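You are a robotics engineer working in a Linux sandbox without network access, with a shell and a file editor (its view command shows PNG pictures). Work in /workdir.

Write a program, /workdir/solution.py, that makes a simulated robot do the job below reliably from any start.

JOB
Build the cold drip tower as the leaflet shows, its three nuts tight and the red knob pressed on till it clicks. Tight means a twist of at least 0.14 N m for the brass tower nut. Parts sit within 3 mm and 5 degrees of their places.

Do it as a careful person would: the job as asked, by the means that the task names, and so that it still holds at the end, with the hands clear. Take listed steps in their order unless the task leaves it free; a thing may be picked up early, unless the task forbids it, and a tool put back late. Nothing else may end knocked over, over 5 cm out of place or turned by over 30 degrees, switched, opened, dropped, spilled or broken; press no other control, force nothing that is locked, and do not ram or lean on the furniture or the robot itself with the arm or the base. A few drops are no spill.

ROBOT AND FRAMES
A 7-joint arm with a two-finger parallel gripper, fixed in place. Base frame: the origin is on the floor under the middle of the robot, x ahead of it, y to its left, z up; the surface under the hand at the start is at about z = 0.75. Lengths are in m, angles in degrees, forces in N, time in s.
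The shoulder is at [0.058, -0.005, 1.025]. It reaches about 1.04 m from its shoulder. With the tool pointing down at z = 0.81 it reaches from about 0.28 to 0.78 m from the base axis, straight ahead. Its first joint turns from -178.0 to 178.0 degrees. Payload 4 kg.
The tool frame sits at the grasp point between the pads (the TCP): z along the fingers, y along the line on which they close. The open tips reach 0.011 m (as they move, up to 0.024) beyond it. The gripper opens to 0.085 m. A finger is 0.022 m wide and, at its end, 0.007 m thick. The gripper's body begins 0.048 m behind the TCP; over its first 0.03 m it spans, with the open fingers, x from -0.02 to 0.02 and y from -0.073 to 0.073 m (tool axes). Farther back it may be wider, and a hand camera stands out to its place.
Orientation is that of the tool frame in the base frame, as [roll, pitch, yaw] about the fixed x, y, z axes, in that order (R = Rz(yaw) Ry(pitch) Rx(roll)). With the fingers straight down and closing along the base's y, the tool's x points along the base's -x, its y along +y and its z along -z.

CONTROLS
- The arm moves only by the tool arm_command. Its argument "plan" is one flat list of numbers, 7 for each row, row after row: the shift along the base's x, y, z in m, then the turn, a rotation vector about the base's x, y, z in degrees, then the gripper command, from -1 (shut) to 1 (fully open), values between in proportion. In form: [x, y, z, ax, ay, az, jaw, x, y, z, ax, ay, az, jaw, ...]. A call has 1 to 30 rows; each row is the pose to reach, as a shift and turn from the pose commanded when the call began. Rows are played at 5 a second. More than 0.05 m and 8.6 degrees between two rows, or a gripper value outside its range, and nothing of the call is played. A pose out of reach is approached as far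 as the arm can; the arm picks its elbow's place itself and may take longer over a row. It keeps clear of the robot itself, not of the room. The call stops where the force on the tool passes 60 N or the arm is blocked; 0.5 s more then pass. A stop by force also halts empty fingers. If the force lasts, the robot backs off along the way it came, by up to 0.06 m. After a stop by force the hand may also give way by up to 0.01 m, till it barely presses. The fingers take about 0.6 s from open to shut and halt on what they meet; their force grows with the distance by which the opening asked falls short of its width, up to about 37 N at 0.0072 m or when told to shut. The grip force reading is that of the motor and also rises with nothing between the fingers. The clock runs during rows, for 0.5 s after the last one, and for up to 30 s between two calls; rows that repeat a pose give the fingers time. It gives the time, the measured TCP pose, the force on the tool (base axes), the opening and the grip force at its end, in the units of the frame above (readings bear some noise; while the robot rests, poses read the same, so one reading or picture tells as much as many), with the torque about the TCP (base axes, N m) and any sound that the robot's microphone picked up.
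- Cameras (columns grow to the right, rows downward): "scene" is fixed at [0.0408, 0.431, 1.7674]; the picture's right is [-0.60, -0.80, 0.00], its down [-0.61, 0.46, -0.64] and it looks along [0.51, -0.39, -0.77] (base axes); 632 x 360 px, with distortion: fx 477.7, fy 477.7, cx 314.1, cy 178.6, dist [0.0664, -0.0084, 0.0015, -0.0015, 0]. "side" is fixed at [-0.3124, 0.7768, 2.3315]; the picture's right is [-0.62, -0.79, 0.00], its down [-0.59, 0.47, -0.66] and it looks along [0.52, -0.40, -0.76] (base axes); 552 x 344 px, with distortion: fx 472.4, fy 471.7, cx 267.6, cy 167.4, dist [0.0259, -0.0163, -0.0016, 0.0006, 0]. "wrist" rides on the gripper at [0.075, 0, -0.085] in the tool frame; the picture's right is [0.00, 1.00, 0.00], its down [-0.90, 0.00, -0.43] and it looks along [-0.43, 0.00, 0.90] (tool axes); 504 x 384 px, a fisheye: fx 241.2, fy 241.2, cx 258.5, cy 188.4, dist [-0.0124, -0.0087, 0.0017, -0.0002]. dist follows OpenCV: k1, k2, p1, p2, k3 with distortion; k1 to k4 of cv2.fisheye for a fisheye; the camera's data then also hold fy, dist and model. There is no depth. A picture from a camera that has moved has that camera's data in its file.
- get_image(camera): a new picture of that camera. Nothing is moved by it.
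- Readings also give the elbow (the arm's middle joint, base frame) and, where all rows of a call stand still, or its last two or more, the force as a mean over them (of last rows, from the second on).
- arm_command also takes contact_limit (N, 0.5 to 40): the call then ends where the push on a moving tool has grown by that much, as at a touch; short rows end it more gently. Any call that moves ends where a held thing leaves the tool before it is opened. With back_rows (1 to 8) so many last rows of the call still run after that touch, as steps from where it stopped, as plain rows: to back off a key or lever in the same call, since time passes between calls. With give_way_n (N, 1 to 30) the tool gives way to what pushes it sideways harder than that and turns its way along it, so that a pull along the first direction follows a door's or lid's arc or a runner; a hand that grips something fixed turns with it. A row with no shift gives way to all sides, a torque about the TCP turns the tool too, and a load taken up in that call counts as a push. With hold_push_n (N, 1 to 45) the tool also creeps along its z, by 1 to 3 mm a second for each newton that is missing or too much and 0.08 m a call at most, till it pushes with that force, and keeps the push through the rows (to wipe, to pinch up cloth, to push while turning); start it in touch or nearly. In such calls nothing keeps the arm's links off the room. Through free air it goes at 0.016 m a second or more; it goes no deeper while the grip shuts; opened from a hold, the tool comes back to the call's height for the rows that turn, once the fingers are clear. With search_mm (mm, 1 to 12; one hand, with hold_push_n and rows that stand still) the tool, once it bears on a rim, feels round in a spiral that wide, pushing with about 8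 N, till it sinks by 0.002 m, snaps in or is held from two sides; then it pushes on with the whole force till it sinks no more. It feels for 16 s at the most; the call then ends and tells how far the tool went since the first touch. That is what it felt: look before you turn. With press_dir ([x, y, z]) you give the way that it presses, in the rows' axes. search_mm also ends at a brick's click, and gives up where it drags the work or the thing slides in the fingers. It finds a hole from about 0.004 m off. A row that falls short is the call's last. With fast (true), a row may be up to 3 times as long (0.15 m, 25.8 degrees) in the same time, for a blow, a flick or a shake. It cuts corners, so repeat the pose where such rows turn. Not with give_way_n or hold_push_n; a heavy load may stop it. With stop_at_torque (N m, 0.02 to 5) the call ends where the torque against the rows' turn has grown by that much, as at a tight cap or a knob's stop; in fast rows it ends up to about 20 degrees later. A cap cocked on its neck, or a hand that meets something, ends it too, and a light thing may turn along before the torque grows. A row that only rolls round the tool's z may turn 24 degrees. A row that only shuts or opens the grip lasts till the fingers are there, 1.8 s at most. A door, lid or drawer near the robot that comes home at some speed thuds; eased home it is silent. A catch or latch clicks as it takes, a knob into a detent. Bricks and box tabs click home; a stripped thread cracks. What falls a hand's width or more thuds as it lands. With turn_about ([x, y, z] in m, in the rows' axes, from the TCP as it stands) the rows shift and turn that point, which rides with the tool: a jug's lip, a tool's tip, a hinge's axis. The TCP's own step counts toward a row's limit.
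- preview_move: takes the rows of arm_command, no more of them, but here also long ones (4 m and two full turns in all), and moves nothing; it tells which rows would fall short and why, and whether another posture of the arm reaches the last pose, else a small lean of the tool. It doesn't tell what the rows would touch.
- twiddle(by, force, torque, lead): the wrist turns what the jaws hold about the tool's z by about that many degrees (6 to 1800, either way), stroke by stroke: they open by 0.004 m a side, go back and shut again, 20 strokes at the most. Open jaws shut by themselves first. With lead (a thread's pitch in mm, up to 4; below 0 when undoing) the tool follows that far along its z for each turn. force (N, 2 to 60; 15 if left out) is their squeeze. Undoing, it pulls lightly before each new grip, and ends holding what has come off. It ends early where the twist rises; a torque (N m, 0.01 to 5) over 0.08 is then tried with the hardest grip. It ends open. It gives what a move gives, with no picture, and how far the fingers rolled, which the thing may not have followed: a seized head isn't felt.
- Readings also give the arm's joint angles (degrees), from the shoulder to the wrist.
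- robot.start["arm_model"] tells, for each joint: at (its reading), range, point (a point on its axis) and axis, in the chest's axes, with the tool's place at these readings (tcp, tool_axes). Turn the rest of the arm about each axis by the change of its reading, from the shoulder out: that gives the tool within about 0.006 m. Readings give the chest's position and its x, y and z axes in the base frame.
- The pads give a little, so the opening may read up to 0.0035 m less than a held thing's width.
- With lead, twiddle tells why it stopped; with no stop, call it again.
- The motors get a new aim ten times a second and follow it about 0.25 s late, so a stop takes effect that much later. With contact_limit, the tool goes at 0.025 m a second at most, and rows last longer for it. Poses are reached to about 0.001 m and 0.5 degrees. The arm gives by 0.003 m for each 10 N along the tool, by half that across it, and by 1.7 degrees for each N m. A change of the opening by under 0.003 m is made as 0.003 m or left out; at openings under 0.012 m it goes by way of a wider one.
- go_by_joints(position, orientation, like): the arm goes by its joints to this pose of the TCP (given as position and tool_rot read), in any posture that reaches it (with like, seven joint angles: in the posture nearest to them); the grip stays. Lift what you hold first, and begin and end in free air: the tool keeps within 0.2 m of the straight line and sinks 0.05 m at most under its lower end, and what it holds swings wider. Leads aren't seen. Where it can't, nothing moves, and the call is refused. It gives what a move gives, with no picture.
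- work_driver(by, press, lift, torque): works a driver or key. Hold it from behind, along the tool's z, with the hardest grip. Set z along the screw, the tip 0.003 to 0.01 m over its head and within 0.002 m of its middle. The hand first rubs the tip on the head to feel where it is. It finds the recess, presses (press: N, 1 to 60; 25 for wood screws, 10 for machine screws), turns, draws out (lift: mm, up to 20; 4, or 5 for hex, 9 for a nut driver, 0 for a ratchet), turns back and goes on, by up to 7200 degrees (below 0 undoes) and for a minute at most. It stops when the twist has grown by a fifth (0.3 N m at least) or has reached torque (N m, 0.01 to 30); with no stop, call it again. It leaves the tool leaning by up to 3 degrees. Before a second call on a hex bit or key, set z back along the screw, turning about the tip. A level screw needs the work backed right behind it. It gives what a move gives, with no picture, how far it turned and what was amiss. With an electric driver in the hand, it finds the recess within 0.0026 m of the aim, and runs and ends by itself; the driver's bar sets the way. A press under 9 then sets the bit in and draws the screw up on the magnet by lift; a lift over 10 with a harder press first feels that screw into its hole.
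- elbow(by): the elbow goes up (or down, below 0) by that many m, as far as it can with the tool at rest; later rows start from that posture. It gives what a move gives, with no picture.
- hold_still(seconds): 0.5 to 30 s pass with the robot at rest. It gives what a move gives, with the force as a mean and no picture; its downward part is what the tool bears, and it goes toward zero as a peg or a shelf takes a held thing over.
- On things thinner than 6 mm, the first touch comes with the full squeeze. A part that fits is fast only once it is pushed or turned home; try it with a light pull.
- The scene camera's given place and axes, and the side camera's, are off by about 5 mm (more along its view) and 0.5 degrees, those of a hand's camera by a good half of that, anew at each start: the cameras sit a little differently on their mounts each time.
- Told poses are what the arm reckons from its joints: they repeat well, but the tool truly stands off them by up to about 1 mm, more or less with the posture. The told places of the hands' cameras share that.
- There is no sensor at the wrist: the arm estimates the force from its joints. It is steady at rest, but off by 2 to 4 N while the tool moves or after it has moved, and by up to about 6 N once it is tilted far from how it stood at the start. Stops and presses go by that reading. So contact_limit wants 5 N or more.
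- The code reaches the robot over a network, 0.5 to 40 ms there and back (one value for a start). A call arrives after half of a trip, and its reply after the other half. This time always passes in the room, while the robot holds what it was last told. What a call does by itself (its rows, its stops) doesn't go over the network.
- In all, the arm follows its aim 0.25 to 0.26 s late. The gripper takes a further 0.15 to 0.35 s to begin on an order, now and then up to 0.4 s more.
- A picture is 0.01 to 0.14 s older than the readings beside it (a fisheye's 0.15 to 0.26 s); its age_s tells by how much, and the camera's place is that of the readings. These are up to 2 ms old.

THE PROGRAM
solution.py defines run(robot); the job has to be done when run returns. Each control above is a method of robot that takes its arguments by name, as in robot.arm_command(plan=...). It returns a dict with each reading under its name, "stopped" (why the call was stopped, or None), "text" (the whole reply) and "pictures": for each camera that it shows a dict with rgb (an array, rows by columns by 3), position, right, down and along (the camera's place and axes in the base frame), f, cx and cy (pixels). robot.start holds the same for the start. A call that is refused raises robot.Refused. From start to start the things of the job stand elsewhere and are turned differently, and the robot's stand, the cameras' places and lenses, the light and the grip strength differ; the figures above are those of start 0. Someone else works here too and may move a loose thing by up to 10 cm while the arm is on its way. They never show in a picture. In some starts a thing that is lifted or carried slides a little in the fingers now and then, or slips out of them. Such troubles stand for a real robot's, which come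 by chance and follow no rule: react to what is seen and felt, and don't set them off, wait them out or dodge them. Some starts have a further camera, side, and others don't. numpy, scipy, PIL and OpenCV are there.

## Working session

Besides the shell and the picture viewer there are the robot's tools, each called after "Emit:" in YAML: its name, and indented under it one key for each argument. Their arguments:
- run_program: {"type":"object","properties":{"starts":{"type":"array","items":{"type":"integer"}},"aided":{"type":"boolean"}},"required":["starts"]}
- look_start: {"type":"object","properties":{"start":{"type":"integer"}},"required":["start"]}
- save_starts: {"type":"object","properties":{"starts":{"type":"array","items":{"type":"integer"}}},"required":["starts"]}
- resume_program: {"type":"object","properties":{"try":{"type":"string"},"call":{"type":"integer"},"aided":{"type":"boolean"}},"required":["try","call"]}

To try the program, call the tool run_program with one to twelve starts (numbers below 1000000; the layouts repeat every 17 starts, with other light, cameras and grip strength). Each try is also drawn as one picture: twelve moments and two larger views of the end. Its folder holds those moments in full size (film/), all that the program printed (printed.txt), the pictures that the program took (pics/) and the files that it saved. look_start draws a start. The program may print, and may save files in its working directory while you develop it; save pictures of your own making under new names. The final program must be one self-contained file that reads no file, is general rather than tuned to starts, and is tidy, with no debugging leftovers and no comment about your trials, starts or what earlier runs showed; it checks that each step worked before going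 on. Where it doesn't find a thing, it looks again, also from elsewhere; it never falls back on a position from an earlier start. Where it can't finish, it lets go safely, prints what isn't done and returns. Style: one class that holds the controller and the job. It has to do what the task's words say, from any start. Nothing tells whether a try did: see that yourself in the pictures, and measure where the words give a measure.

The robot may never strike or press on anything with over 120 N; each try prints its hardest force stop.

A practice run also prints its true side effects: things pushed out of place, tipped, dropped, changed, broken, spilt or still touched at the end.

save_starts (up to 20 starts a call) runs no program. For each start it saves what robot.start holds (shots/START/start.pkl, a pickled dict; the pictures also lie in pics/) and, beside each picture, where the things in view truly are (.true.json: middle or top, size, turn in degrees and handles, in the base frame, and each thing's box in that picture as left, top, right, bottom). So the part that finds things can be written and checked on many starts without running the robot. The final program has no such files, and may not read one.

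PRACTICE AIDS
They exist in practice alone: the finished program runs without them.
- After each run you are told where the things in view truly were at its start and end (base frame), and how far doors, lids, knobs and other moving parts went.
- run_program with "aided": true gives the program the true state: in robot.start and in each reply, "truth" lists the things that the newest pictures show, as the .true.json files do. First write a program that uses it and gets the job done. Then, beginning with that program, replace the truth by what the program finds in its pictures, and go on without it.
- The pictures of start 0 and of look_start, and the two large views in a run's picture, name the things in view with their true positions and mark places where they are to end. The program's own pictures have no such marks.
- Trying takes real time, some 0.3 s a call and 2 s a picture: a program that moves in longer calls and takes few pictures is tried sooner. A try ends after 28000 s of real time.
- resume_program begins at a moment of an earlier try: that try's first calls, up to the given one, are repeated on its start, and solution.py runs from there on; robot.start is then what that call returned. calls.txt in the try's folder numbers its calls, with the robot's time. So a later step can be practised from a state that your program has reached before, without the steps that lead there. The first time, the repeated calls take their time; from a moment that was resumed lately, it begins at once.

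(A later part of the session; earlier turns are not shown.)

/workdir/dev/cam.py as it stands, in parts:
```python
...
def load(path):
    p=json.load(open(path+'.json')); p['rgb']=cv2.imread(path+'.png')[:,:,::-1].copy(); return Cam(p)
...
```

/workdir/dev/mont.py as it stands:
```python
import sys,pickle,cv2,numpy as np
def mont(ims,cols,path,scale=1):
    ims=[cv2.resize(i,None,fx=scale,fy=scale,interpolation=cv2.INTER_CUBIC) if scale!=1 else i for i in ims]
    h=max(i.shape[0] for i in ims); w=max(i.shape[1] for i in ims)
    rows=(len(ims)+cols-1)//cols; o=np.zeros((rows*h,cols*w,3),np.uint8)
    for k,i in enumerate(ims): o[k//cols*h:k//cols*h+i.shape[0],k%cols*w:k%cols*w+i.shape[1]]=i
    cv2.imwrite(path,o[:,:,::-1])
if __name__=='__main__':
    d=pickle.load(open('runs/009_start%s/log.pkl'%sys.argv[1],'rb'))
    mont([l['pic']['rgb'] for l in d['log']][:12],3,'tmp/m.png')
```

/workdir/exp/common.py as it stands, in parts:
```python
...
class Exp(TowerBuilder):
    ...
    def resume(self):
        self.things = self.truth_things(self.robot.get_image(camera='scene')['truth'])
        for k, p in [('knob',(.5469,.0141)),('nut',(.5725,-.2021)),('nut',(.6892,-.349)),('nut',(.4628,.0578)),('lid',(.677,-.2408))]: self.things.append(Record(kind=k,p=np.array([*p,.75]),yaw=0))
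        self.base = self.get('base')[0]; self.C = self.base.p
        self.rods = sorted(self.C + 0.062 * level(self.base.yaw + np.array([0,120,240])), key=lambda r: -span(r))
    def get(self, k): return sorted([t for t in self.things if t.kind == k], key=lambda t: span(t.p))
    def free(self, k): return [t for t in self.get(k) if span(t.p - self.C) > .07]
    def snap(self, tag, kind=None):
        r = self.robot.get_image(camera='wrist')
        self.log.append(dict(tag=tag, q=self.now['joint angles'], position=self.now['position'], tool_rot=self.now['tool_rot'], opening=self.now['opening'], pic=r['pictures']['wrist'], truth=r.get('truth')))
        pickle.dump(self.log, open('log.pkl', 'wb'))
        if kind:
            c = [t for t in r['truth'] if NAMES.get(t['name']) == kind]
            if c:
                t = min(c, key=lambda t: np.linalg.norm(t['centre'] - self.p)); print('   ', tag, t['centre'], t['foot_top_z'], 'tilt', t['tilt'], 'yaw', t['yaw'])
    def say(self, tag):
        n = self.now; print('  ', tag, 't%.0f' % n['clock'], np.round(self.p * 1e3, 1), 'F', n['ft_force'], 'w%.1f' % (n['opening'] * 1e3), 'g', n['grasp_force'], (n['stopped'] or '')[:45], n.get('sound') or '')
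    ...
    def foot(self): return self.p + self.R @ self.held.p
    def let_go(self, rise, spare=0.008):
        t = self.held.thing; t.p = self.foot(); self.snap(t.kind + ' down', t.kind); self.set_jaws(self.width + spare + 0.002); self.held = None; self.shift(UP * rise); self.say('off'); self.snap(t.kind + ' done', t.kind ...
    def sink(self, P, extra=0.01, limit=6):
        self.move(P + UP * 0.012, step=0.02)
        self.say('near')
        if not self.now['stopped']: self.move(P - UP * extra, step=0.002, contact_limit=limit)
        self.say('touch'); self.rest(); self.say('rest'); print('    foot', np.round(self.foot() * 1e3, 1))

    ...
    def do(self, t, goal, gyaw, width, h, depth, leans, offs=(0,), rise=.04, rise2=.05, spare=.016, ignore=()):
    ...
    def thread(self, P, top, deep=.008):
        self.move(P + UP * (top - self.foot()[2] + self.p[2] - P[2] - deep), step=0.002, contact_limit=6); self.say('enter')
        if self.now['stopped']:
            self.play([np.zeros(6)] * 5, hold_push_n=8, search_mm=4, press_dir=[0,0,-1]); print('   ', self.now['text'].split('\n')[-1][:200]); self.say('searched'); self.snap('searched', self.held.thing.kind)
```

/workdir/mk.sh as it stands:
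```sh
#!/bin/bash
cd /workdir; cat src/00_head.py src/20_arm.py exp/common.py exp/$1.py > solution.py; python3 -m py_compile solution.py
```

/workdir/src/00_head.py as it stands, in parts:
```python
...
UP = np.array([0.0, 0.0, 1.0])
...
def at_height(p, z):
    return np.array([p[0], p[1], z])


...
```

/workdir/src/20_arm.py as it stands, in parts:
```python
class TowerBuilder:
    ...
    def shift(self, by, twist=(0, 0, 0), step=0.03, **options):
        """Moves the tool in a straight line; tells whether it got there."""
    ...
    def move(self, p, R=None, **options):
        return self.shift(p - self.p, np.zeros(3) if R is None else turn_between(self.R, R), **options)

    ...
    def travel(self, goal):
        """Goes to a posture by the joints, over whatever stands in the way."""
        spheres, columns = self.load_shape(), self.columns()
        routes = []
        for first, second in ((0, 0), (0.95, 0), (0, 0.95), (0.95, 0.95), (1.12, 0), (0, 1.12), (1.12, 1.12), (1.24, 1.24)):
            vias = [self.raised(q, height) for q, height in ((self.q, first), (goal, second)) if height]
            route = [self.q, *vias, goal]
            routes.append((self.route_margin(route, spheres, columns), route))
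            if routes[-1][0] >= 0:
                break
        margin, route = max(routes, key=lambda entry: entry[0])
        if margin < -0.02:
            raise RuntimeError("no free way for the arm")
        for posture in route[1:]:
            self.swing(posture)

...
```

```bash
cd /workdir; cut -c1-200 $(ls -d runs/* | tail -1)/printed.txt | grep -v "near\|rest\| off t\|held"| head -60
```

```text
shelf lean 10 gaps 3.6 4.5 [ 9. 54.  0. 64. -3. 52. 15.] [-9. 42.  1. 46. -9. 87. 62.]
      posture off [ 18.   4.  41.   1. -40.   8.  22.] goal [ 9. 54.  0. 64. -3. 52. 15.] [-0.013  0.109 -0.03 ] [ 0.001 -0.     0.001]
   grip t250 [719.1 122.1 779.4] F [-2.2, -0.5, -2.3] w21.7 g 36.7  
    shelf over [0.648, -0.015, 1.022] [1.016, 1.028] tilt 0 yaw 29.0
   enter t260 [ 679.   -52.5 1024.6] F [2.4, -1.8, -0.9] w21.7 g 36.5  
   touch t264 [678.8 -51.8 890.7] F [-0.7, -2.1, -1.7] w21.7 g 36.8 stopped in row 12: the force on the tool chan 
    foot [655.1 -29.3 861.6]
    shelf down [0.648, -0.015, 0.872] [0.864, 0.881] tilt 2 yaw 29.0
    shelf done [0.648, -0.015, 0.865] [0.848, 0.881] tilt 7 yaw 30.0
amber lean 0 gaps 38.0 11.5 [-34.  41.  -0.  84.   0.  55.  -2.] [-3. 43.  0. 38. -0. 99.  3.]
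   grip t283 [ 501.5 -300.8  808.7] F [-1.2, -0.5, -1.9] w54.7 g 36.7  
    amber over [0.655, -0.028, 1.046] [1.015, 1.077] tilt 0 yaw 24.0
   touch t297 [654.6 -29.  919.8] F [-0.8, -0.6, 1.7] w54.7 g 36.7 stopped in row 11: the force on the tool chan 
    foot [654.5 -29.1 861.5]
    amber down [0.655, -0.028, 0.892] [0.861, 0.923] tilt 0 yaw 24.0
    amber done [0.653, -0.028, 0.889] [0.853, 0.924] tilt 7 yaw 24.0
filter lean 0 gaps 43.0 14.5 [-54.  41.  -0.  83.   0.  56.   1.] [ -3.  43.   0.  36.  -0. 101.   3.]
   grip t313 [ 378.6 -431.9  817.5] F [-0.3, 0.4, -1.9] w11.8 g 36.8  
    filter over [0.654, -0.029, 1.043] [1.016, 1.071] tilt 1 yaw -83.0
   touch t328 [655.2 -29.2 934.2] F [-0.7, -1.1, 0.5] w11.8 g 37.1  
    foot [654.8 -29.  866.4]
    filter down [0.654, -0.028, 0.894] [0.867, 0.921] tilt 1 yaw -83.0
    filter done [0.652, -0.029, 0.889] [0.859, 0.918] tilt 7 yaw -86.0
dish lean 0 gaps 4.0 7.8 [-21.  37.  -0. 101.   0.  41.  -1.] [-3. 42.  0. 46. -0. 92.  3.]
   grip t345 [ 492.4 -166.5  772.6] F [-1.2, -0.9, -2.0] w60.0 g 37.0  
    dish over [0.654, -0.029, 1.023] [1.016, 1.03] tilt 0 yaw -151.0
   touch t359 [654.5 -29.7 942.7] F [0.7, -0.1, 0.7] w60.0 g 36.4 stopped in row 12: the force on the tool chan 
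    foot [654.7 -29.2 919.6]
    dish down [0.654, -0.029, 0.927] [0.916, 0.938] tilt 6 yaw -151.0
    dish done [0.653, -0.029, 0.926] [0.911, 0.941] tilt 12 yaw -150.0
pillar lean 25 gaps 22.2 6.0 [ 33.  22.   1. 113.  -2.  19.   3.] [-3. 30.  0. 60. -2. 65.  4.]
   grip t376 [486.9 279.  858.1] F [1.0, 0.5, -1.9] w16.7 g 37.1  
    pillar over [0.718, -0.028, 1.065] [1.014, 1.115] tilt 1 yaw -110.0
   enter t386 [ 712.7  -29.3 1093.8] F [0.4, -0.7, 0.5] w16.7 g 36.6  
   touch t390 [712.1 -29.2 977.3] F [-0.9, -2.8, 0.5] w16.7 g 36.6 stopped in row 9: the force on the tool chang 
    foot [716.7 -29.2 879.3]
    pillar down [0.717, -0.029, 0.93] [0.88, 0.98] tilt 1 yaw -112.0
    pillar done [0.717, -0.029, 0.93] [0.88, 0.98] tilt 0 yaw -111.0
pillar lean 25 gaps 0.3 6.0 [  9.  34.   1.  92. -31.  57. 106.] [-9. 17.  1. 79. -2. 59.  4.]
      posture off [-21.   5. -35.  -1.  25.  -6. -20.] goal [  9.  34.   1.  92. -31.  57. 106.] [ 0.02  -0.094 -0.018] [ 0.001 -0.    -0.   ]
   grip t409 [532.1 204.8 857.1] F [-1.4, -0.5, -3.6] w0.0 g 29.8  
    pillar over [0.717, -0.029, 0.93] [0.88, 0.98] tilt 0 yaw -111.0
   enter t422 [ 619.8  -82.1 1093.5] F [-1.1, -1.0, -1.5] w0.0 g 28.8  
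   touch t424 [ 621.1  -88.3 1030.1] F [-5.0, 1.1, 3.6] w0.0 g 29.6 stopped in row 4: the force on the tool passe 
    foot [631.  -89.3 932.5]
    pillar down [0.718, -0.03, 0.93] [0.88, 0.98] tilt 1 yaw -111.0
    pillar done [0.717, -0.029, 0.93] [0.88, 0.98] tilt 0 yaw -111.0
pillar lean 25 gaps 11.9 6.0 [ 20.  23.   1. 112.  -4.  20.   6.] [ 3. 16. -0. 80.  2. 58. -4.]
   grip t441 [546.8 181.5 858.7] F [-3.7, -1.4, -2.2] w16.7 g 36.4  
    pillar over [0.625, 0.026, 1.064] [1.014, 1.114] tilt 0 yaw -112.0
   enter t450 [ 619.2   23.9 1094.8] F [-1.5, -0.2, 0.3] w16.7 g 37.0  
   touch t454 [619.6  24.7 966.6] F [-1.7, -0.3, 1.3] w16.7 g 37.0  
    foot [624.4  24.9 868.5]
    pillar down [0.625, 0.025, 0.918] [0.868, 0.968] tilt 0 yaw -112.0
    pillar done [0.624, 0.025, 0.918] [0.868, 0.968] tilt 1 yaw -112.0
shelf lean 30 gaps 4.3 13.8 [23. 72. -0. 34.  3. 44. -6.] [  3.  20.  -1.  90.   9.  41. -17.]
MOVED [-0.047746   0.0435223  0.       ]
shelf lean 30 gaps 4.3 13.8 [ 28.  67.  -0.  46.   6.  37. -11.] [  3.  20.  -1.  90.   9.  41. -17.]
   grip t477 [801.3 372.1 780.3] F [-0.9, -1.0, -1.3] w20.9 g 36.3  
    shelf over [0.668, -0.03, 1.025] [1.016, 1.033] tilt 1 yaw -93.0
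```

```bash
cd /workdir; head -3 runs/016_start0/calls.txt; sed -n 160,168p runs/016_start0/calls.txt; wc -l runs/015_start0/calls.txt; ls runs/016_start0/film; python3 - <<'E'
import pickle,sys,glob,cv2,json
sys.path.insert(0,'dev')
from mont import mont
L=pickle.load(open('runs/016_start0/log.pkl','rb'))
print([(t['centre'],t['tilt']) for t in L[0]['truth'] if 'pillar' in t['name']])
f=sorted(glob.glob('runs/016_start0/pics/*scene.png')); print(f)
mont([cv2.imread(f[-1])[:,60:564,::-1]]+[l['pic']['rgb'] for l in L if l['tag'] in('shelf pre','shelf over','amber over','filter over','dish over','filter pre')][:7],4,'tmp/m.png')
E
```

```text
1 1.0 s arm_command
2 3.0 s arm_command
3 6.7 s arm_command
160 232.6 s hold_still
161 232.6 s get_image
162 234.2 s arm_command
163 236.5 s arm_command
164 236.5 s get_image
165 236.5 s get_image
166 238.2 s arm_command
167 241.7 s arm_command
168 244.5 s go_by_joints
164 runs/015_start0/calls.txt
00_87s.png
01_105s.png
02_118s.png
03_140s.png
04_175s.png
05_206s.png
06_237s.png
07_279s.png
08_327s.png
09_386s.png
10_429s.png
11_500s.png
[([0.491, 0.282, 0.81], 0), ([0.543, 0.285, 0.81], 0), ([0.532, 0.21, 0.809], 24), ([0.546, 0.235, 0.81], 0), ([0.718, -0.028, 0.816], 0), ([0.551, 0.183, 0.81], 4)]
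['runs/016_start0/pics/196_scene.png']
```

View /workdir/tmp/m.png

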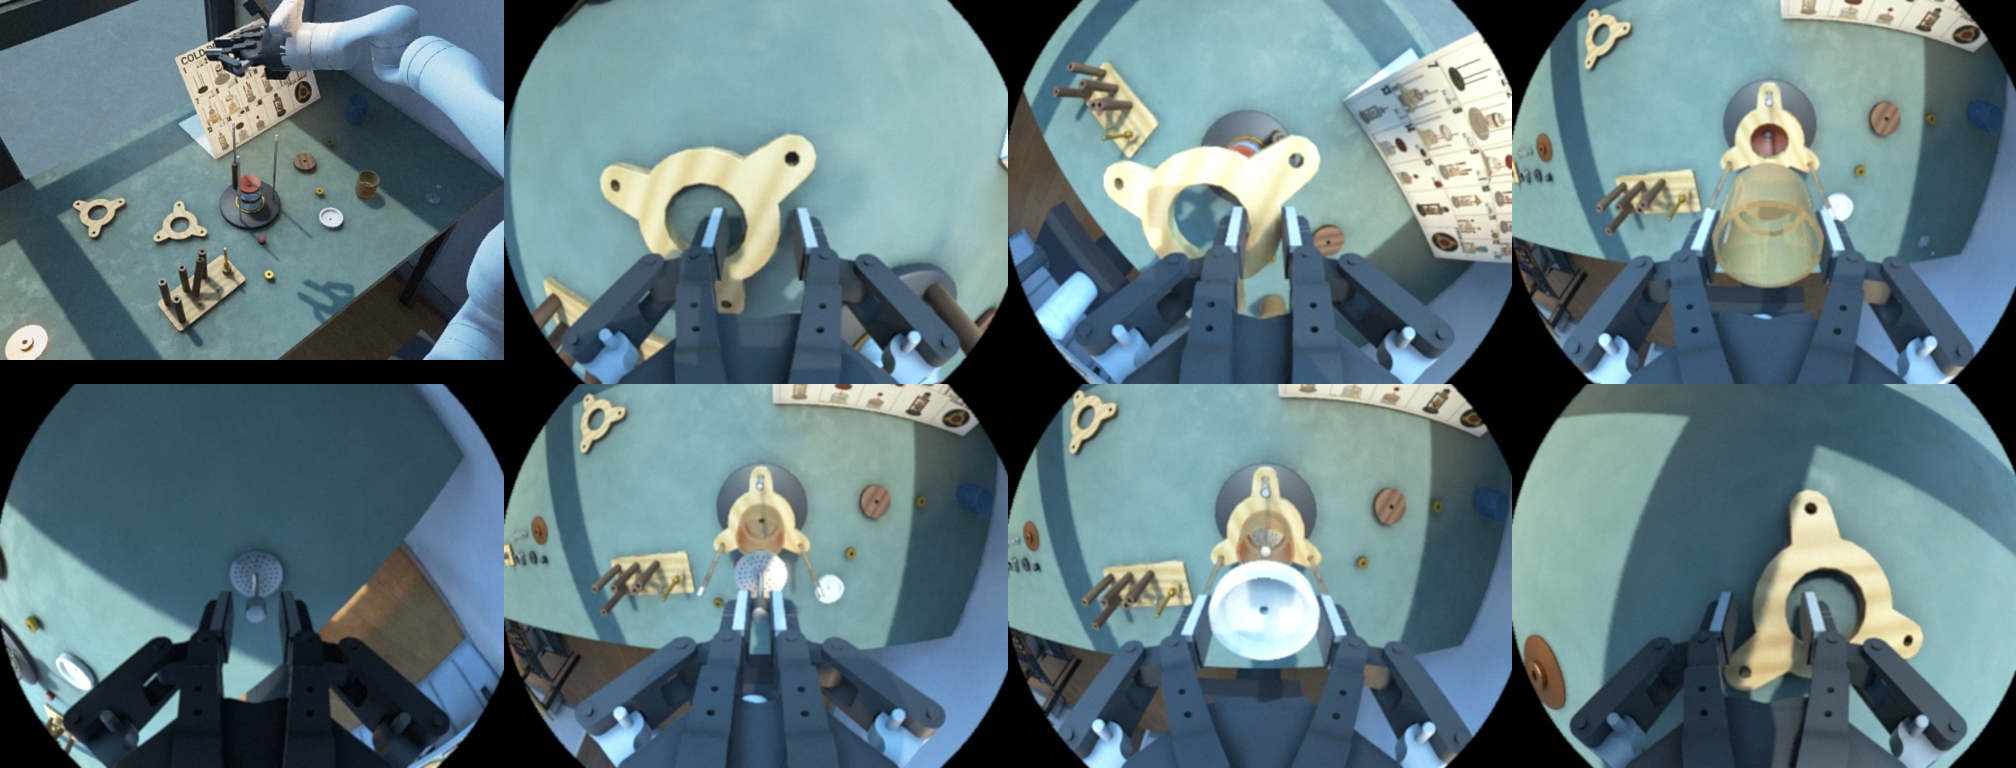

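```bash
cd /workdir
cat > exp/e3.py <<'E'
def run(robot):
    e = Exp(robot); e.resume(); C = e.C
    P, R = e.do(e.get('carafe')[0], at_height(C, .766), 0, .063, .05, .012, (-10,-8,-6,-4,0), (0,-.004), rise=.02, rise2=.25); e.sink(P, .001); e.let_go(.25)
    P, R = e.do(e.get('funnel')[0], at_height(C, .829), 0, .056, .0165, .006, (-4,0), (0,.004), rise2=.19); e.sink(P, 0); e.let_go(.19)
    for r in e.rods:
        P, R = e.do(e.free('pillar')[0], at_height(r, .766), 0, .018, .088, .014, (58,), rise=.05, rise2=.248, spare=.014)
        e.thread(P, 1.004); e.sink(P, .001); e.let_go(.17)
    P, R = e.do(e.free('shelf')[0], at_height(C, .866), e.base.yaw, .022, .008, .007, (-10,-5,0,5,10), rise2=.15)
    e.thread(P, 1.004); e.sink(P, .004); e.let_go(.17)
    P, R = e.do(e.get('amber')[0], at_height(C, .866), 0, .056, .05, .012, (0,5), (0,.004), rise2=.15); e.sink(P); e.let_go(.13)
    P, R = e.do(e.get('filter')[0], at_height(C, .876), 0, .011, .05, .007, (0,5), rise2=.14, ignore=e.get('amber')); e.sink(P); e.let_go(.11)
    P, R = e.do(e.get('dish')[0], at_height(C, .926), 0, .06, .011, .007, (0,5), rise2=.09); e.sink(P); e.let_go(.09)
    for r in e.rods:
        P, R = e.do(e.free('pillar')[0], at_height(r, .878), 0, .018, .088, .014, (25,), rise=.05, rise2=.136, spare=.014)
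        e.thread(P, 1.004); e.sink(P); e.let_go(.07)
    P, R = e.do(e.free('shelf')[0], at_height(C, .978), e.base.yaw, .022, .008, .007, (20,25,30), rise2=.04, rise=.02)
    e.thread(P, 1.004); e.sink(P, .004); e.let_go(.06)
    for r in e.rods[::-1]:
        P, R = e.do(e.free('nut')[0], at_height(r, 1.0), 0, .021, .0115, .008, (0,), rise2=.014)
        e.move(P - UP * .004, step=.001, contact_limit=6); e.say('nut touch'); print(e.foot().round(4)); e.snap('nut touch')
        for k in range(4):
            e.now = robot.twiddle(by=1800, force=20, torque=0.2, lead=1.0); e.say('twiddle'); print('TW', e.now['text'].split('\n')[-2:], e.now['moment']); e.snap('twiddled')
            if e.now['stopped']: break
        e.held.thing.p = e.foot(); e.held = None; e.jaw = 2 * (e.width + .006) / .085 - 1; e.shift(UP * .03); e.snap('nut done')
    P, R = e.do(e.get('blue')[0], at_height(C, .976), 0, .063, .064, .012, (20,25,30), rise2=.04, rise=.02); e.sink(P); e.let_go(.05); blue = e.get('blue')
    P, R = e.do(e.get('needle')[0], at_height(C, .98), 0, .005, .092, .008, (20,), rise=.05, rise2=.085, ignore=blue); e.sink(P); e.let_go(.04, .012)
    P, R = e.do(e.get('lid')[0], at_height(C, 1.046), 0, .062, .0145, .004, (15,), rise2=.045); e.thread(P, 1.078); e.sink(P); e.let_go(.05)
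    P, R = e.do(e.get('knob')[0], at_height(C, 1.07), 0, .018, .0115, .008, (15,), rise2=.025, ignore=e.get('needle')); e.sink(P)
    for k in range(5): e.shift(-UP * .002); e.say('press'); print(e.now['text'].split('\n')[-1])
    e.let_go(.04)
E
./mk.sh e3
```

```text
(no output)
```

Emit:
run_program:
  starts: [0]
  aided: true

```text
start 0: the program crashed; ended at 2 s after 2 calls; force stops 0; side effects: none; picture: runs/017_start0/film.png
truly, at the start (base frame, m): tower base middle [0.655, -0.029, 0.877], turned -90.0 degrees; wooden pillar middle [0.491, 0.282, 0.81], turned -86.0 degrees; wooden pillar middle [0.543, 0.285, 0.81], turned -86.0 degrees; wooden pillar middle [0.494, 0.232, 0.81], turned -86.0 degrees; ring shelf middle [0.709, 0.169, 0.756], turned 1.0 degrees; wooden pillar middle [0.546, 0.235, 0.81], turned -86.0 degrees; wooden pillar middle [0.498, 0.182, 0.81], turned -86.0 degrees; wooden pillar middle [0.55, 0.185, 0.81], turned -86.0 degrees; ring shelf middle [0.883, 0.308, 0.756], turned -63.0 degrees; banded carafe middle [0.804, 0.046, 0.785], turned 158.0 degrees; carafe funnel middle [0.446, -0.01, 0.758], turned 152.0 degrees; amber grounds glass middle [0.502, -0.301, 0.781], turned -12.0 degrees; steel filter middle [0.379, -0.431, 0.777], turned -137.0 degrees; spreader dish middle [0.492, -0.166, 0.757], turned -172.0 degrees; blue water glass middle [0.723, -0.485, 0.789], turned 110.0 degrees; valve needle middle [0.527, 0.136, 0.812], turned -86.0 degrees
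truly, at the end (base frame, m): tower base middle [0.655, -0.029, 0.877], turned -90.0 degrees; wooden pillar middle [0.491, 0.282, 0.81], turned -86.0 degrees; wooden pillar middle [0.543, 0.285, 0.81], turned -86.0 degrees; wooden pillar middle [0.494, 0.232, 0.81], turned -86.0 degrees; ring shelf middle [0.709, 0.169, 0.756], turned 1.0 degrees; wooden pillar middle [0.546, 0.235, 0.81], turned -86.0 degrees; wooden pillar middle [0.498, 0.182, 0.81], turned -86.0 degrees; wooden pillar middle [0.55, 0.185, 0.81], turned -86.0 degrees; ring shelf middle [0.883, 0.308, 0.756], turned -63.0 degrees; banded carafe middle [0.804, 0.046, 0.785], turned 158.0 degrees; carafe funnel middle [0.446, -0.01, 0.758], turned 152.0 degrees; amber grounds glass middle [0.502, -0.301, 0.781], turned -12.0 degrees; steel filter middle [0.379, -0.431, 0.777], turned -137.0 degrees; spreader dish middle [0.492, -0.166, 0.757], turned -172.0 degrees; blue water glass middle [0.723, -0.485, 0.789], turned 110.0 degrees; valve needle middle [0.527, 0.136, 0.812], turned -86.0 degrees
carafe lean -6 gaps 37.3 4.8 [  5.  74.   0.  16.   4.  85. 141.] [ -5.  47.   1.  31.  -6. 106. -56.]
Traceback (most recent call last):
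  File "solution.py", line 460, in run
    P, R = e.do(e.get('carafe')[0], at_height(C, .766), 0, .063, .05, .012, (-10,-8,-6,-4,0), (0,-.004), rise=.02, rise2=.25); e.sink(P, .001); e.let_go(.25)
           ~~~~^^^^^^^^^^^^^^^^^^^^^^^^^^^^^^^^^^^^^^^^^^^^^^^^^^^^^^^^^^^^^^^^^^^^^^^^^^^^^^^^^^^^^^^^^^^^^^^^^^^^^^^^^^^^^^
  File "solution.py", line 442, in do
    self.set_jaws(wide); self.travel(q1[i]); self.settle(P[i] + UP * rise, R[i]); self.snap(t.kind + ' hover')
                         ~~~~~~~~~~~^^^^^^^
  File "solution.py", line 291, in travel
    raise RuntimeError("no free way for the arm")
RuntimeError: no free way for the arm
```

```bash
cd /workdir; cut -c1-260 $(ls -d runs/* | tail -1)/printed.txt | grep -v "near\|rest\| off t\|held\| over \| down \|  foot"| head -120
```

```text
carafe lean -6 gaps 37.3 4.8 [  5.  74.   0.  16.   4.  85. 141.] [ -5.  47.   1.  31.  -6. 106. -56.]
Traceback (most recent call last):
  File "solution.py", line 460, in run
    P, R = e.do(e.get('carafe')[0], at_height(C, .766), 0, .063, .05, .012, (-10,-8,-6,-4,0), (0,-.004), rise=.02, rise2=.25); e.sink(P, .001); e.let_go(.25)
           ~~~~^^^^^^^^^^^^^^^^^^^^^^^^^^^^^^^^^^^^^^^^^^^^^^^^^^^^^^^^^^^^^^^^^^^^^^^^^^^^^^^^^^^^^^^^^^^^^^^^^^^^^^^^^^^^^^
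  File "solution.py", line 442, in do
    self.set_jaws(wide); self.travel(q1[i]); self.settle(P[i] + UP * rise, R[i]); self.snap(t.kind + ' hover')
                         ~~~~~~~~~~~^^^^^^^
  File "solution.py", line 291, in travel
    raise RuntimeError("no free way for the arm")
RuntimeError: no free way for the arm
```

```bash
cd /workdir; sed -i 's/(-10,-8,-6,-4,0), (0,-.004), rise=.02, rise2=.25/(-10,-9,), (-.005,), rise=.04, rise2=.25/; s/(20,25,30), rise2=.04, rise=.02); e.sink(P); e.let_go(.05)/(25,30,35), rise2=.04, rise=.04); e.sink(P); e.let_go(.05)/' exp/e3.py; ./mk.sh e3
```

```text
(no output)
```

Emit:
run_program:
  starts: [0]
  aided: true

```text
start 0: the program crashed; ended at 19 s after 11 calls; force stops 0; side effects: none; picture: runs/018_start0/film.png
truly, at the start (base frame, m): tower base middle [0.655, -0.029, 0.877], turned -90.0 degrees; wooden pillar middle [0.491, 0.282, 0.81], turned -86.0 degrees; wooden pillar middle [0.543, 0.285, 0.81], turned -86.0 degrees; wooden pillar middle [0.494, 0.232, 0.81], turned -86.0 degrees; ring shelf middle [0.709, 0.169, 0.756], turned 1.0 degrees; wooden pillar middle [0.546, 0.235, 0.81], turned -86.0 degrees; wooden pillar middle [0.498, 0.182, 0.81], turned -86.0 degrees; wooden pillar middle [0.55, 0.185, 0.81], turned -86.0 degrees; ring shelf middle [0.883, 0.308, 0.756], turned -63.0 degrees; banded carafe middle [0.804, 0.046, 0.785], turned 158.0 degrees; carafe funnel middle [0.446, -0.01, 0.758], turned 152.0 degrees; amber grounds glass middle [0.502, -0.301, 0.781], turned -12.0 degrees; steel filter middle [0.379, -0.431, 0.777], turned -137.0 degrees; spreader dish middle [0.492, -0.166, 0.757], turned -172.0 degrees; blue water glass middle [0.723, -0.485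, 0.789], turned 110.0 degrees; valve needle middle [0.527, 0.136, 0.812], turned -86.0 degrees
truly, at the end (base frame, m): tower base middle [0.655, -0.029, 0.877], turned -90.0 degrees; wooden pillar middle [0.491, 0.282, 0.81], turned -86.0 degrees; wooden pillar middle [0.543, 0.285, 0.81], turned -86.0 degrees; wooden pillar middle [0.494, 0.232, 0.81], turned -86.0 degrees; ring shelf middle [0.709, 0.169, 0.756], turned 1.0 degrees; wooden pillar middle [0.546, 0.235, 0.81], turned -86.0 degrees; wooden pillar middle [0.498, 0.182, 0.81], turned -86.0 degrees; wooden pillar middle [0.55, 0.185, 0.81], turned -86.0 degrees; ring shelf middle [0.883, 0.308, 0.756], turned -63.0 degrees; banded carafe middle [0.785, -0.04, 0.785], turned 157.0 degrees; carafe funnel middle [0.446, -0.01, 0.758], turned 152.0 degrees; amber grounds glass middle [0.502, -0.301, 0.781], turned -12.0 degrees; steel filter middle [0.379, -0.431, 0.777], turned -137.0 degrees; spreader dish middle [0.492, -0.166, 0.757], turned -172.0 degrees; blue water glass middle [0.723, -0.485, 0.789], turned 110.0 degrees; valve needle middle [0.527, 0.136, 0.812], turned -86.0 degrees
carafe lean -9 gaps 36.1 -4.5 [  7.  73.   0.  17.   8.  86. 121.] [ -7.  50.   1.  24.  -8. 111. -55.]
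MOVED [-0.019 -0.086  0.   ]
carafe lean -9 gaps 8.2 -4.5 [  0.  66.  -0.  31.   8.  78. 119.] [ -7.  50.   1.  24.  -8. 111. -55.]
Traceback (most recent call last):
  File "solution.py", line 460, in run
    P, R = e.do(e.get('carafe')[0], at_height(C, .766), 0, .063, .05, .012, (-10,-9,), (-.005,), rise=.04, rise2=.25); e.sink(P, .001); e.let_go(.25)
           ~~~~^^^^^^^^^^^^^^^^^^^^^^^^^^^^^^^^^^^^^^^^^^^^^^^^^^^^^^^^^^^^^^^^^^^^^^^^^^^^^^^^^^^^^^^^^^^^^^^^^^^^^^
  File "solution.py", line 447, in do
    print('MOVED', u.p - t.p); t.p = u.p; t.yaw = u.yaw; return self.do(t, goal, gyaw, width, h, depth, leans, offs, rise, rise2, spare, ignore)
                                                                ~~~~~~~^^^^^^^^^^^^^^^^^^^^^^^^^^^^^^^^^^^^^^^^^^^^^^^^^^^^^^^^^^^^^^^^^^^^^^^^^
  File "solution.py", line 442, in do
    self.set_jaws(wide); self.travel(q1[i]); self.settle(P[i] + UP * rise, R[i]); self.snap(t.kind + ' hover')
                         ~~~~~~~~~~~^^^^^^^
  File "solution.py", line 291, in travel
    raise RuntimeError("no free way for the arm")
RuntimeError: no free way for the arm
```

```bash
cd /workdir; cut -c1-260 $(ls -d runs/* | tail -1)/printed.txt | grep -v "near\|rest\| off t\|held\| over \| down \|  foot\| grip t\|   touch"| head -100
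```

```text
carafe lean -9 gaps 36.1 -4.5 [  7.  73.   0.  17.   8.  86. 121.] [ -7.  50.   1.  24.  -8. 111. -55.]
MOVED [-0.019 -0.086  0.   ]
carafe lean -9 gaps 8.2 -4.5 [  0.  66.  -0.  31.   8.  78. 119.] [ -7.  50.   1.  24.  -8. 111. -55.]
Traceback (most recent call last):
  File "solution.py", line 460, in run
    P, R = e.do(e.get('carafe')[0], at_height(C, .766), 0, .063, .05, .012, (-10,-9,), (-.005,), rise=.04, rise2=.25); e.sink(P, .001); e.let_go(.25)
           ~~~~^^^^^^^^^^^^^^^^^^^^^^^^^^^^^^^^^^^^^^^^^^^^^^^^^^^^^^^^^^^^^^^^^^^^^^^^^^^^^^^^^^^^^^^^^^^^^^^^^^^^^^
  File "solution.py", line 447, in do
    print('MOVED', u.p - t.p); t.p = u.p; t.yaw = u.yaw; return self.do(t, goal, gyaw, width, h, depth, leans, offs, rise, rise2, spare, ignore)
                                                                ~~~~~~~^^^^^^^^^^^^^^^^^^^^^^^^^^^^^^^^^^^^^^^^^^^^^^^^^^^^^^^^^^^^^^^^^^^^^^^^^
  File "solution.py", line 442, in do
    self.set_jaws(wide); self.travel(q1[i]); self.settle(P[i] + UP * rise, R[i]); self.snap(t.kind + ' hover')
                         ~~~~~~~~~~~^^^^^^^
  File "solution.py", line 291, in travel
    raise RuntimeError("no free way for the arm")
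RuntimeError: no free way for the arm
```

```bash
cd /workdir; sed -i "/e.get('carafe')/d; /e.get('funnel')/d" exp/e3.py; sed -i 's/if margin < -0.02:/if margin < -0.05:/' src/20_arm.py; ./mk.sh e3
```

```text
(no output)
```

Emit:
run_program:
  starts: [0]
  aided: true

```text
start 0: the program crashed; ended at 818 s after 504 calls; force stops 1, the hardest at 84 N; side effects: drip shelf1 is still touched; drip tank is still touched; picture: runs/019_start0/film.png
truly, at the start (base frame, m): tower base middle [0.655, -0.029, 0.877], turned -90.0 degrees; wooden pillar middle [0.491, 0.282, 0.81], turned -86.0 degrees; wooden pillar middle [0.543, 0.285, 0.81], turned -86.0 degrees; wooden pillar middle [0.494, 0.232, 0.81], turned -86.0 degrees; ring shelf middle [0.709, 0.169, 0.756], turned 1.0 degrees; wooden pillar middle [0.546, 0.235, 0.81], turned -86.0 degrees; wooden pillar middle [0.498, 0.182, 0.81], turned -86.0 degrees; wooden pillar middle [0.55, 0.185, 0.81], turned -86.0 degrees; ring shelf middle [0.883, 0.308, 0.756], turned -63.0 degrees; banded carafe middle [0.804, 0.046, 0.785], turned 158.0 degrees; carafe funnel middle [0.446, -0.01, 0.758], turned 152.0 degrees; amber grounds glass middle [0.502, -0.301, 0.781], turned -12.0 degrees; steel filter middle [0.379, -0.431, 0.777], turned -137.0 degrees; spreader dish middle [0.492, -0.166, 0.757], turned -172.0 degrees; blue water glass middle [0.723, -0.485, 0.789], turned 110.0 degrees; valve needle middle [0.527, 0.136, 0.812], turned -86.0 degrees
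truly, at the end (base frame, m): tower base middle [0.655, -0.028, 0.877], turned -90.0 degrees; wooden pillar middle [0.625, 0.026, 0.816], turned -113.0 degrees; wooden pillar middle [0.625, 0.026, 0.928], turned -115.0 degrees; wooden pillar middle [0.625, -0.082, 0.816], turned -146.0 degrees; ring shelf middle [0.649, -0.014, 0.872], turned 30.0 degrees; wooden pillar middle [0.624, -0.081, 0.928], turned -114.0 degrees; wooden pillar middle [0.718, -0.028, 0.816], turned -152.0 degrees; wooden pillar middle [0.717, -0.028, 0.928], turned -103.0 degrees; ring shelf middle [0.66, -0.036, 0.983], turned -102.0 degrees; banded carafe middle [0.804, 0.046, 0.785], turned 158.0 degrees; carafe funnel middle [0.446, -0.01, 0.758], turned 152.0 degrees; amber grounds glass middle [0.657, -0.028, 0.895], turned 24.0 degrees; spreader dish middle [0.657, -0.027, 0.93], turned -162.0 degrees; blue water glass middle [0.637, -0.041, 1.019], turned -127.0 degrees; valve needle middle [0.577, -0.055, 0.791], turned -149.0 degrees; wooden lid middle [0.731, 0.061, 0.758], turned -139.0 degrees
-0.5, -0.4, -0.9] w6.8 g 36.0  
    needle held [0.527, 0.136, 0.861] [0.811, 0.911] tilt 0 yaw -86.0
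    needle over [0.655, -0.029, 1.115] [1.065, 1.165] tilt 0 yaw -102.0
   near t775 [ 648.6  -28.5 1099.9] F [-1.3, -0.7, 0.4] w6.8 g 36.3  
   touch t777 [ 650.   -28.7 1096.7] F [-1.2, -3.3, -1.1] w6.8 g 35.4 stopped in row 7: the force on the tool chang 
   rest t778 [ 648.8  -28.8 1096.3] F [0.6, -2.8, 0.2] w6.8 g 35.7  
    foot [655.6 -28.8 988.3]
    needle down [0.653, -0.028, 1.039] [0.988, 1.089] tilt 3 yaw -102.0
   off t780 [ 648.9  -28.3 1136.7] F [-1.7, -0.4, -0.7] w20.9 g 0.1  
    needle done [0.614, -0.032, 1.01] [0.983, 1.038] tilt 65 yaw -91.0
lid lean 15 gaps 8.6 -1.2 [-21.  50.  -0.  75.   1.  40.  -4.] [-3. 28.  0. 58. -1. 79.  4.]
   grip t794 [ 673.7 -239.6  777.7] F [-0.6, 0.3, -0.2] w63.8 g 37.1  
   enter t805 [ 651.1  -28.9 1099.3] F [-1.0, -2.3, -0.5] w63.8 g 37.0  
   near t806 [ 651.   -29.1 1086.2] F [-0.5, -0.5, 0.4] w63.8 g 37.0  
   touch t809 [ 652.3  -28.6 1070.3] F [1.1, 0.7, 1.7] w63.8 g 37.1 stopped in row 11: the force on the tool chan 
   rest t810 [ 651.   -28.7 1070.1] F [1.4, 0.1, 1.0] w63.8 g 36.4  
    foot [ 654.9  -28.7 1041.3]
   off t813 [ 651.8  -28.8 1118.8] F [-0.1, -3.0, -1.5] w73.7 g 0.0  
knob lean 15 gaps 3.8 9.0 [  3.  33.  -4. 112.  21.  22. -42.] [-3. 28.  0. 57. -1. 80.  3.]
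Traceback (most recent call last):
  File "solution.py", line 483, in run
    P, R = e.do(e.get('knob')[0], at_height(C, 1.07), 0, .018, .0115, .008, (15,), rise2=.025, ignore=e.get('needle')); e.sink(P)
           ~~~~^^^^^^^^^^^^^^^^^^^^^^^^^^^^^^^^^^^^^^^^^^^^^^^^^^^^^^^^^^^^^^^^^^^^^^^^^^^^^^^^^^^^^^^^^^^^^^^^^^^^^^^
  File "solution.py", line 442, in do
    self.set_jaws(wide); self.travel(q1[i]); self.settle(P[i] + UP * rise, R[i]); self.snap(t.kind + ' hover')
                         ~~~~~~~~~~~^^^^^^^
  File "solution.py", line 293, in travel
    self.swing(posture)
    ~~~~~~~~~~^^^^^^^^^
  File "solution.py", line 305, in swing
    raise RuntimeError("the arm was stopped on its way: %s" % self.now["stopped"])
RuntimeError: the arm was stopped on its way: stopped in row 9: the force on the tool passed its limit at 84 N (the readings are from after the stop); the commanded pose is now the measured one
```

```bash
cd /workdir; cut -c1-260 $(ls -d runs/* | tail -1)/printed.txt | grep -v "near\|rest\| off t\|held\| over \| down \|  foot\| grip t\|   touch"| head -100
```

```text
pillar lean 58 gaps 6.3 6.0 [ 53.  33.   1. 138. -65. -53.   9.] [ 21.  52.  -0.  40.  58.  97. -97.]
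   enter t36 [ 715.1  -20.5 1089.6] F [1.9, -1.9, 0.1] w17.1 g 36.1  
    pillar done [0.718, -0.029, 0.816] [0.766, 0.866] tilt 0 yaw -151.0
pillar lean 58 gaps 16.4 6.0 [  2.  33.  -2. 140.  52. -52.  -6.] [-37.   6. -29. 118.  23.  -1. -19.]
      posture off [ 32.   3.  41.   1.   6. -17. -10.] goal [  0.  24.  -4. 137.  60. -45. -19.] [-0.003  0.099 -0.01 ] [-0.001  0.     0.   ]
   enter t82 [ 614.2  -81.8 1088.9] F [-2.6, 0.0, -2.0] w17.5 g 36.6  
    pillar done [0.625, -0.082, 0.816] [0.766, 0.866] tilt 0 yaw -146.0
pillar lean 58 gaps 25.4 6.0 [ 51.  32.   1. 140. -37. -51.   5.] [ 37.   4.  35. 120. -28.  -1.  25.]
      posture off [ 15.   1.  21.   0.   9.   7. -12.] goal [ 51.  32.   1. 140. -37. -51.   5.] [-0.048  0.039 -0.005] [ 0.001 -0.001  0.001]
   enter t121 [ 614.7   24.7 1089.7] F [-0.3, 0.7, 1.7] w16.3 g 37.0  
    pillar done [0.624, 0.026, 0.816] [0.766, 0.866] tilt 0 yaw -113.0
shelf lean 10 gaps 3.6 4.5 [ 9. 54.  0. 64. -3. 52. 15.] [-9. 42.  1. 46. -9. 87. 62.]
   enter t160 [ 679.6  -52.  1025.8] F [1.9, 0.4, 2.2] w21.7 g 37.0  
    shelf done [0.647, -0.015, 0.872] [0.866, 0.878] tilt 0 yaw 30.0
amber lean 0 gaps 38.0 11.5 [-34.  41.  -0.  84.   0.  55.  -2.] [-3. 43.  0. 38. -0. 99.  3.]
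      posture off [ 21.   4.  36.   1. -29.   5.  23.] goal [-34.  41.  -0.  84.   0.  55.  -2.] [ 0.063  0.084 -0.02 ] [-0.     0.001 -0.   ]
    amber done [0.654, -0.028, 0.895] [0.864, 0.926] tilt 0 yaw 26.0
filter lean 0 gaps 43.0 14.5 [-54.  41.  -0.  83.   0.  56.   1.] [ -3.  43.   0.  36.  -0. 101.   3.]
    filter done [0.655, -0.029, 0.895] [0.868, 0.922] tilt 0 yaw -83.0
dish lean 0 gaps 4.0 2.0 [-21.  37.  -0. 101.   0.  41.  -1.] [-3. 42.  0. 46. -0. 92. -3.]
    dish done [0.655, -0.028, 0.93] [0.923, 0.937] tilt 0 yaw -156.0
pillar lean 25 gaps 12.2 6.0 [ 21.  23.   1. 112.  -4.  20.   5.] [-3. 30.  0. 60. -2. 65.  4.]
   enter t284 [ 712.3  -29.5 1094.1] F [0.5, -1.9, -0.9] w16.7 g 37.3  
    pillar done [0.717, -0.028, 0.928] [0.878, 0.978] tilt 0 yaw -113.0
pillar lean 25 gaps 14.6 6.0 [ 26.  25.   1. 109.  -5.  21.   8.] [-9. 17.  1. 79. -2. 59.  4.]
   enter t318 [ 618.8  -82.4 1100.7] F [-0.9, -0.1, -2.6] w16.7 g 37.4 stopped in row 9: the force on the tool chang 
    chest axes: [[1.0, 0.0, 0.0], [0.0, 1.0, 0.0], [0.0, 0.0, 1.0]]
   searched t330 [ 617.   -83.1 1020.7] F [-1.8, 0.2, 0.5] w16.7 g 36.7  
    searched [0.624, -0.083, 0.973] [0.923, 1.023] tilt 1 yaw -118.0
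    pillar done [0.625, -0.082, 0.928] [0.878, 0.978] tilt 0 yaw -118.0
pillar lean 25 gaps 81.8 6.0 [ 30.  27.  -1. 105.   5.  23.  -7.] [ 3. 16. -0. 80.  2. 58. -4.]
   enter t361 [ 619.2   24.4 1093.1] F [-0.4, 0.1, -0.8] w16.7 g 36.8  
    pillar done [0.624, 0.025, 0.928] [0.878, 0.978] tilt 0 yaw -113.0
shelf lean 30 gaps 4.3 13.8 [23. 72. -0. 34.  3. 44. -6.] [  3.  20.  -1.  90.   9.  41. -17.]
   enter t393 [ 650.7    5.4 1034.2] F [-0.8, -0.5, 1.2] w20.5 g 36.6 stopped in row 10: the force on the tool chan 
   searched t398 [ 648.1    4.4 1026.3] F [-0.7, -0.5, -1.8] w20.5 g 36.9 stopped in row 5: it sank and bears again, or 
    searched [0.667, -0.031, 1.007] [0.989, 1.026] tilt 8 yaw -94.0
    shelf done [0.667, -0.03, 1.007] [0.988, 1.026] tilt 8 yaw -94.0
nut lean 0 gaps 3.5 -3.5 [  8.  32.  -0. 112.   0.  36.  -2.] [  2.  37.   0.  55.  -0.  88. -62.]
   nut touch t427 [ 624.1   23.9 1036.8] F [0.9, -0.9, -0.8] w20.5 g 37.1 stopped in row 11: the force on the tool chan 
[0.624  0.0239 1.0084]
   twiddle t461 [ 624.9   23.9 1037.6] F [-0.4, -0.3, 1.2] w0.0 g 29.3 the grip shut on nothing 
TW ['strokes: 3', 'stopped: the grip shut on nothing'] [0.13, 0.0, 0.05]
nut lean 0 gaps 3.5 -3.4 [-22.  46.  -0.  82.   0.  53.  -2.] [-8. 37.  0. 54. -0. 89. 51.]
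   nut touch t488 [ 624.2  -81.3 1039.2] F [0.6, 0.9, 0.3] w20.1 g 36.3 stopped in row 10: the force on the tool chan 
[ 0.6243 -0.0813  1.0108]
   twiddle t512 [ 626.6  -80.6 1033.9] F [0.2, -1.3, 0.2] w0.0 g 30.1 the grip shut on nothing 
TW ['strokes: 2', 'stopped: the grip shut on nothing'] [0.18, 0.2, 0.12]
nut lean 0 gaps 3.5 -1000.0 [-29.  74.   0.  17.  -0.  88.  -1.] [ -3.  62.   0.   5.  -0. 114.   3.]
   nut touch t541 [ 717.1  -29.5 1023.9] F [-2.0, 0.4, -2.4] w22.0 g 37.0  
[ 0.717  -0.0294  0.9955]
   twiddle t603 [ 717.4  -29.7 1021.5] F [-1.2, 0.0, -1.4] w33.4 g 0.1  
TW ['fingers rolled: 880.0', 'strokes: 6'] [0.08, -0.09, 0.13]
   twiddle t673 [ 716.8  -29.3 1019.7] F [0.2, 0.7, -1.6] w32.3 g 0.0  
TW ['fingers rolled: 900.0', 'strokes: 6'] [-0.11, 0.04, 0.13]
   twiddle t721 [ 716.6  -29.2 1018.7] F [0.1, 0.4, -1.1] w31.5 g 0.1 the twist at the wrist rose to the torque ask 
TW ['strokes: 5', 'stopped: the twist at the wrist rose to the torque asked for'] [-0.03, 0.11, 0.24]
blue lean 25 gaps 49.6 14.8 [-37.  65.   0.  37.  -1.  53.   3.] [-4. 21.  0. 78. -2. 56.  5.]
    blue done [0.678, -0.032, 1.021] [0.975, 1.067] tilt 10 yaw 146.0
needle lean 20 gaps 93.7 50.9 [ 16.  20.  -0. 112.   0.  28.  -0.] [-3. 25.  0. 55. -1. 80.  4.]
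    needle done [0.614, -0.032, 1.01] [0.983, 1.038] tilt 65 yaw -91.0
lid lean 15 gaps 8.6 -1.2 [-21.  50.  -0.  75.   1.  40.  -4.] [-3. 28.  0. 58. -1. 79.  4.]
   enter t805 [ 651.1  -28.9 1099.3] F [-1.0, -2.3, -0.5] w63.8 g 37.0  
knob lean 15 gaps 3.8 9.0 [  3.  33.  -4. 112.  21.  22. -42.] [-3. 28.  0. 57. -1. 80.  3.]
Traceback (most recent call last):
  File "solution.py", line 483, in run
    P, R = e.do(e.get('knob')[0], at_height(C, 1.07), 0, .018, .0115, .008, (15,), rise2=.025, ignore=e.get('needle')); e.sink(P)
           ~~~~^^^^^^^^^^^^^^^^^^^^^^^^^^^^^^^^^^^^^^^^^^^^^^^^^^^^^^^^^^^^^^^^^^^^^^^^^^^^^^^^^^^^^^^^^^^^^^^^^^^^^^^
  File "solution.py", line 442, in do
    self.set_jaws(wide); self.travel(q1[i]); self.settle(P[i] + UP * rise, R[i]); self.snap(t.kind + ' hover')
                         ~~~~~~~~~~~^^^^^^^
  File "solution.py", line 293, in travel
    self.swing(posture)
    ~~~~~~~~~~^^^^^^^^^
  File "solution.py", line 305, in swing
    raise RuntimeError("the arm was stopped on its way: %s" % self.now["stopped"])
RuntimeError: the arm was stopped on its way: stopped in row 9: the force on the tool passed its limit at 84 N (the readings are from after the stop); the commanded pose is now the measured one
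```

```bash
cd /workdir; grep -A8 "^shelf lean 30" runs/019_start0/printed.txt | cut -c1-150; python3 - <<'E'
import pickle,sys,glob,cv2,json
sys.path.insert(0,'dev')
from mont import mont
L=pickle.load(open('runs/019_start0/log.pkl','rb'))
T=[l['tag'] for l in L]
i=max(k for k,t in enumerate(T) if t=='shelf over'); j=max(k for k,t in enumerate(T) if t=='nut over')
sel=[i,i+1,j,j+1,j+4,T.index('blue over'),T.index('needle pre'),T.index('needle over'),T.index('lid over'),T.index('pillar over'),T.index('dish done'),T.index('filter done')]
print([T[k] for k in sel])
mont([L[k]['pic']['rgb'][60:330,120:400] for k in sel],4,'tmp/m.png',1.7)
E
```

```text
shelf lean 30 gaps 4.3 13.8 [23. 72. -0. 34.  3. 44. -6.] [  3.  20.  -1.  90.   9.  41. -17.]
   grip t382 [850.5 328.8 780.7] F [-2.1, 0.6, -0.1] w20.5 g 36.5  
    shelf held [0.88, 0.304, 0.774] [0.766, 0.781] tilt 1 yaw -68.0
    shelf over [0.668, -0.031, 1.024] [1.016, 1.031] tilt 1 yaw -95.0
   enter t393 [ 650.7    5.4 1034.2] F [-0.8, -0.5, 1.2] w20.5 g 36.6 stopped in row 10: the force on the tool chan 
    stopped in row 5: it sank and bears again, or is held from two sides; the commanded pose is now the measured one
   searched t398 [ 648.1    4.4 1026.3] F [-0.7, -0.5, -1.8] w20.5 g 36.9 stopped in row 5: it sank and bears again, or 
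    searched [0.667, -0.031, 1.007] [0.989, 1.026] tilt 8 yaw -94.0
   near t398 [ 648.9    5.7 1026. ] F [-7.6, 0.2, 5.7] w20.5 g 36.8  
['shelf over', 'searched', 'nut over', 'nut touch', 'twiddled', 'blue over', 'needle pre', 'needle over', 'lid over', 'pillar over', 'dish done', 'filter done']
```

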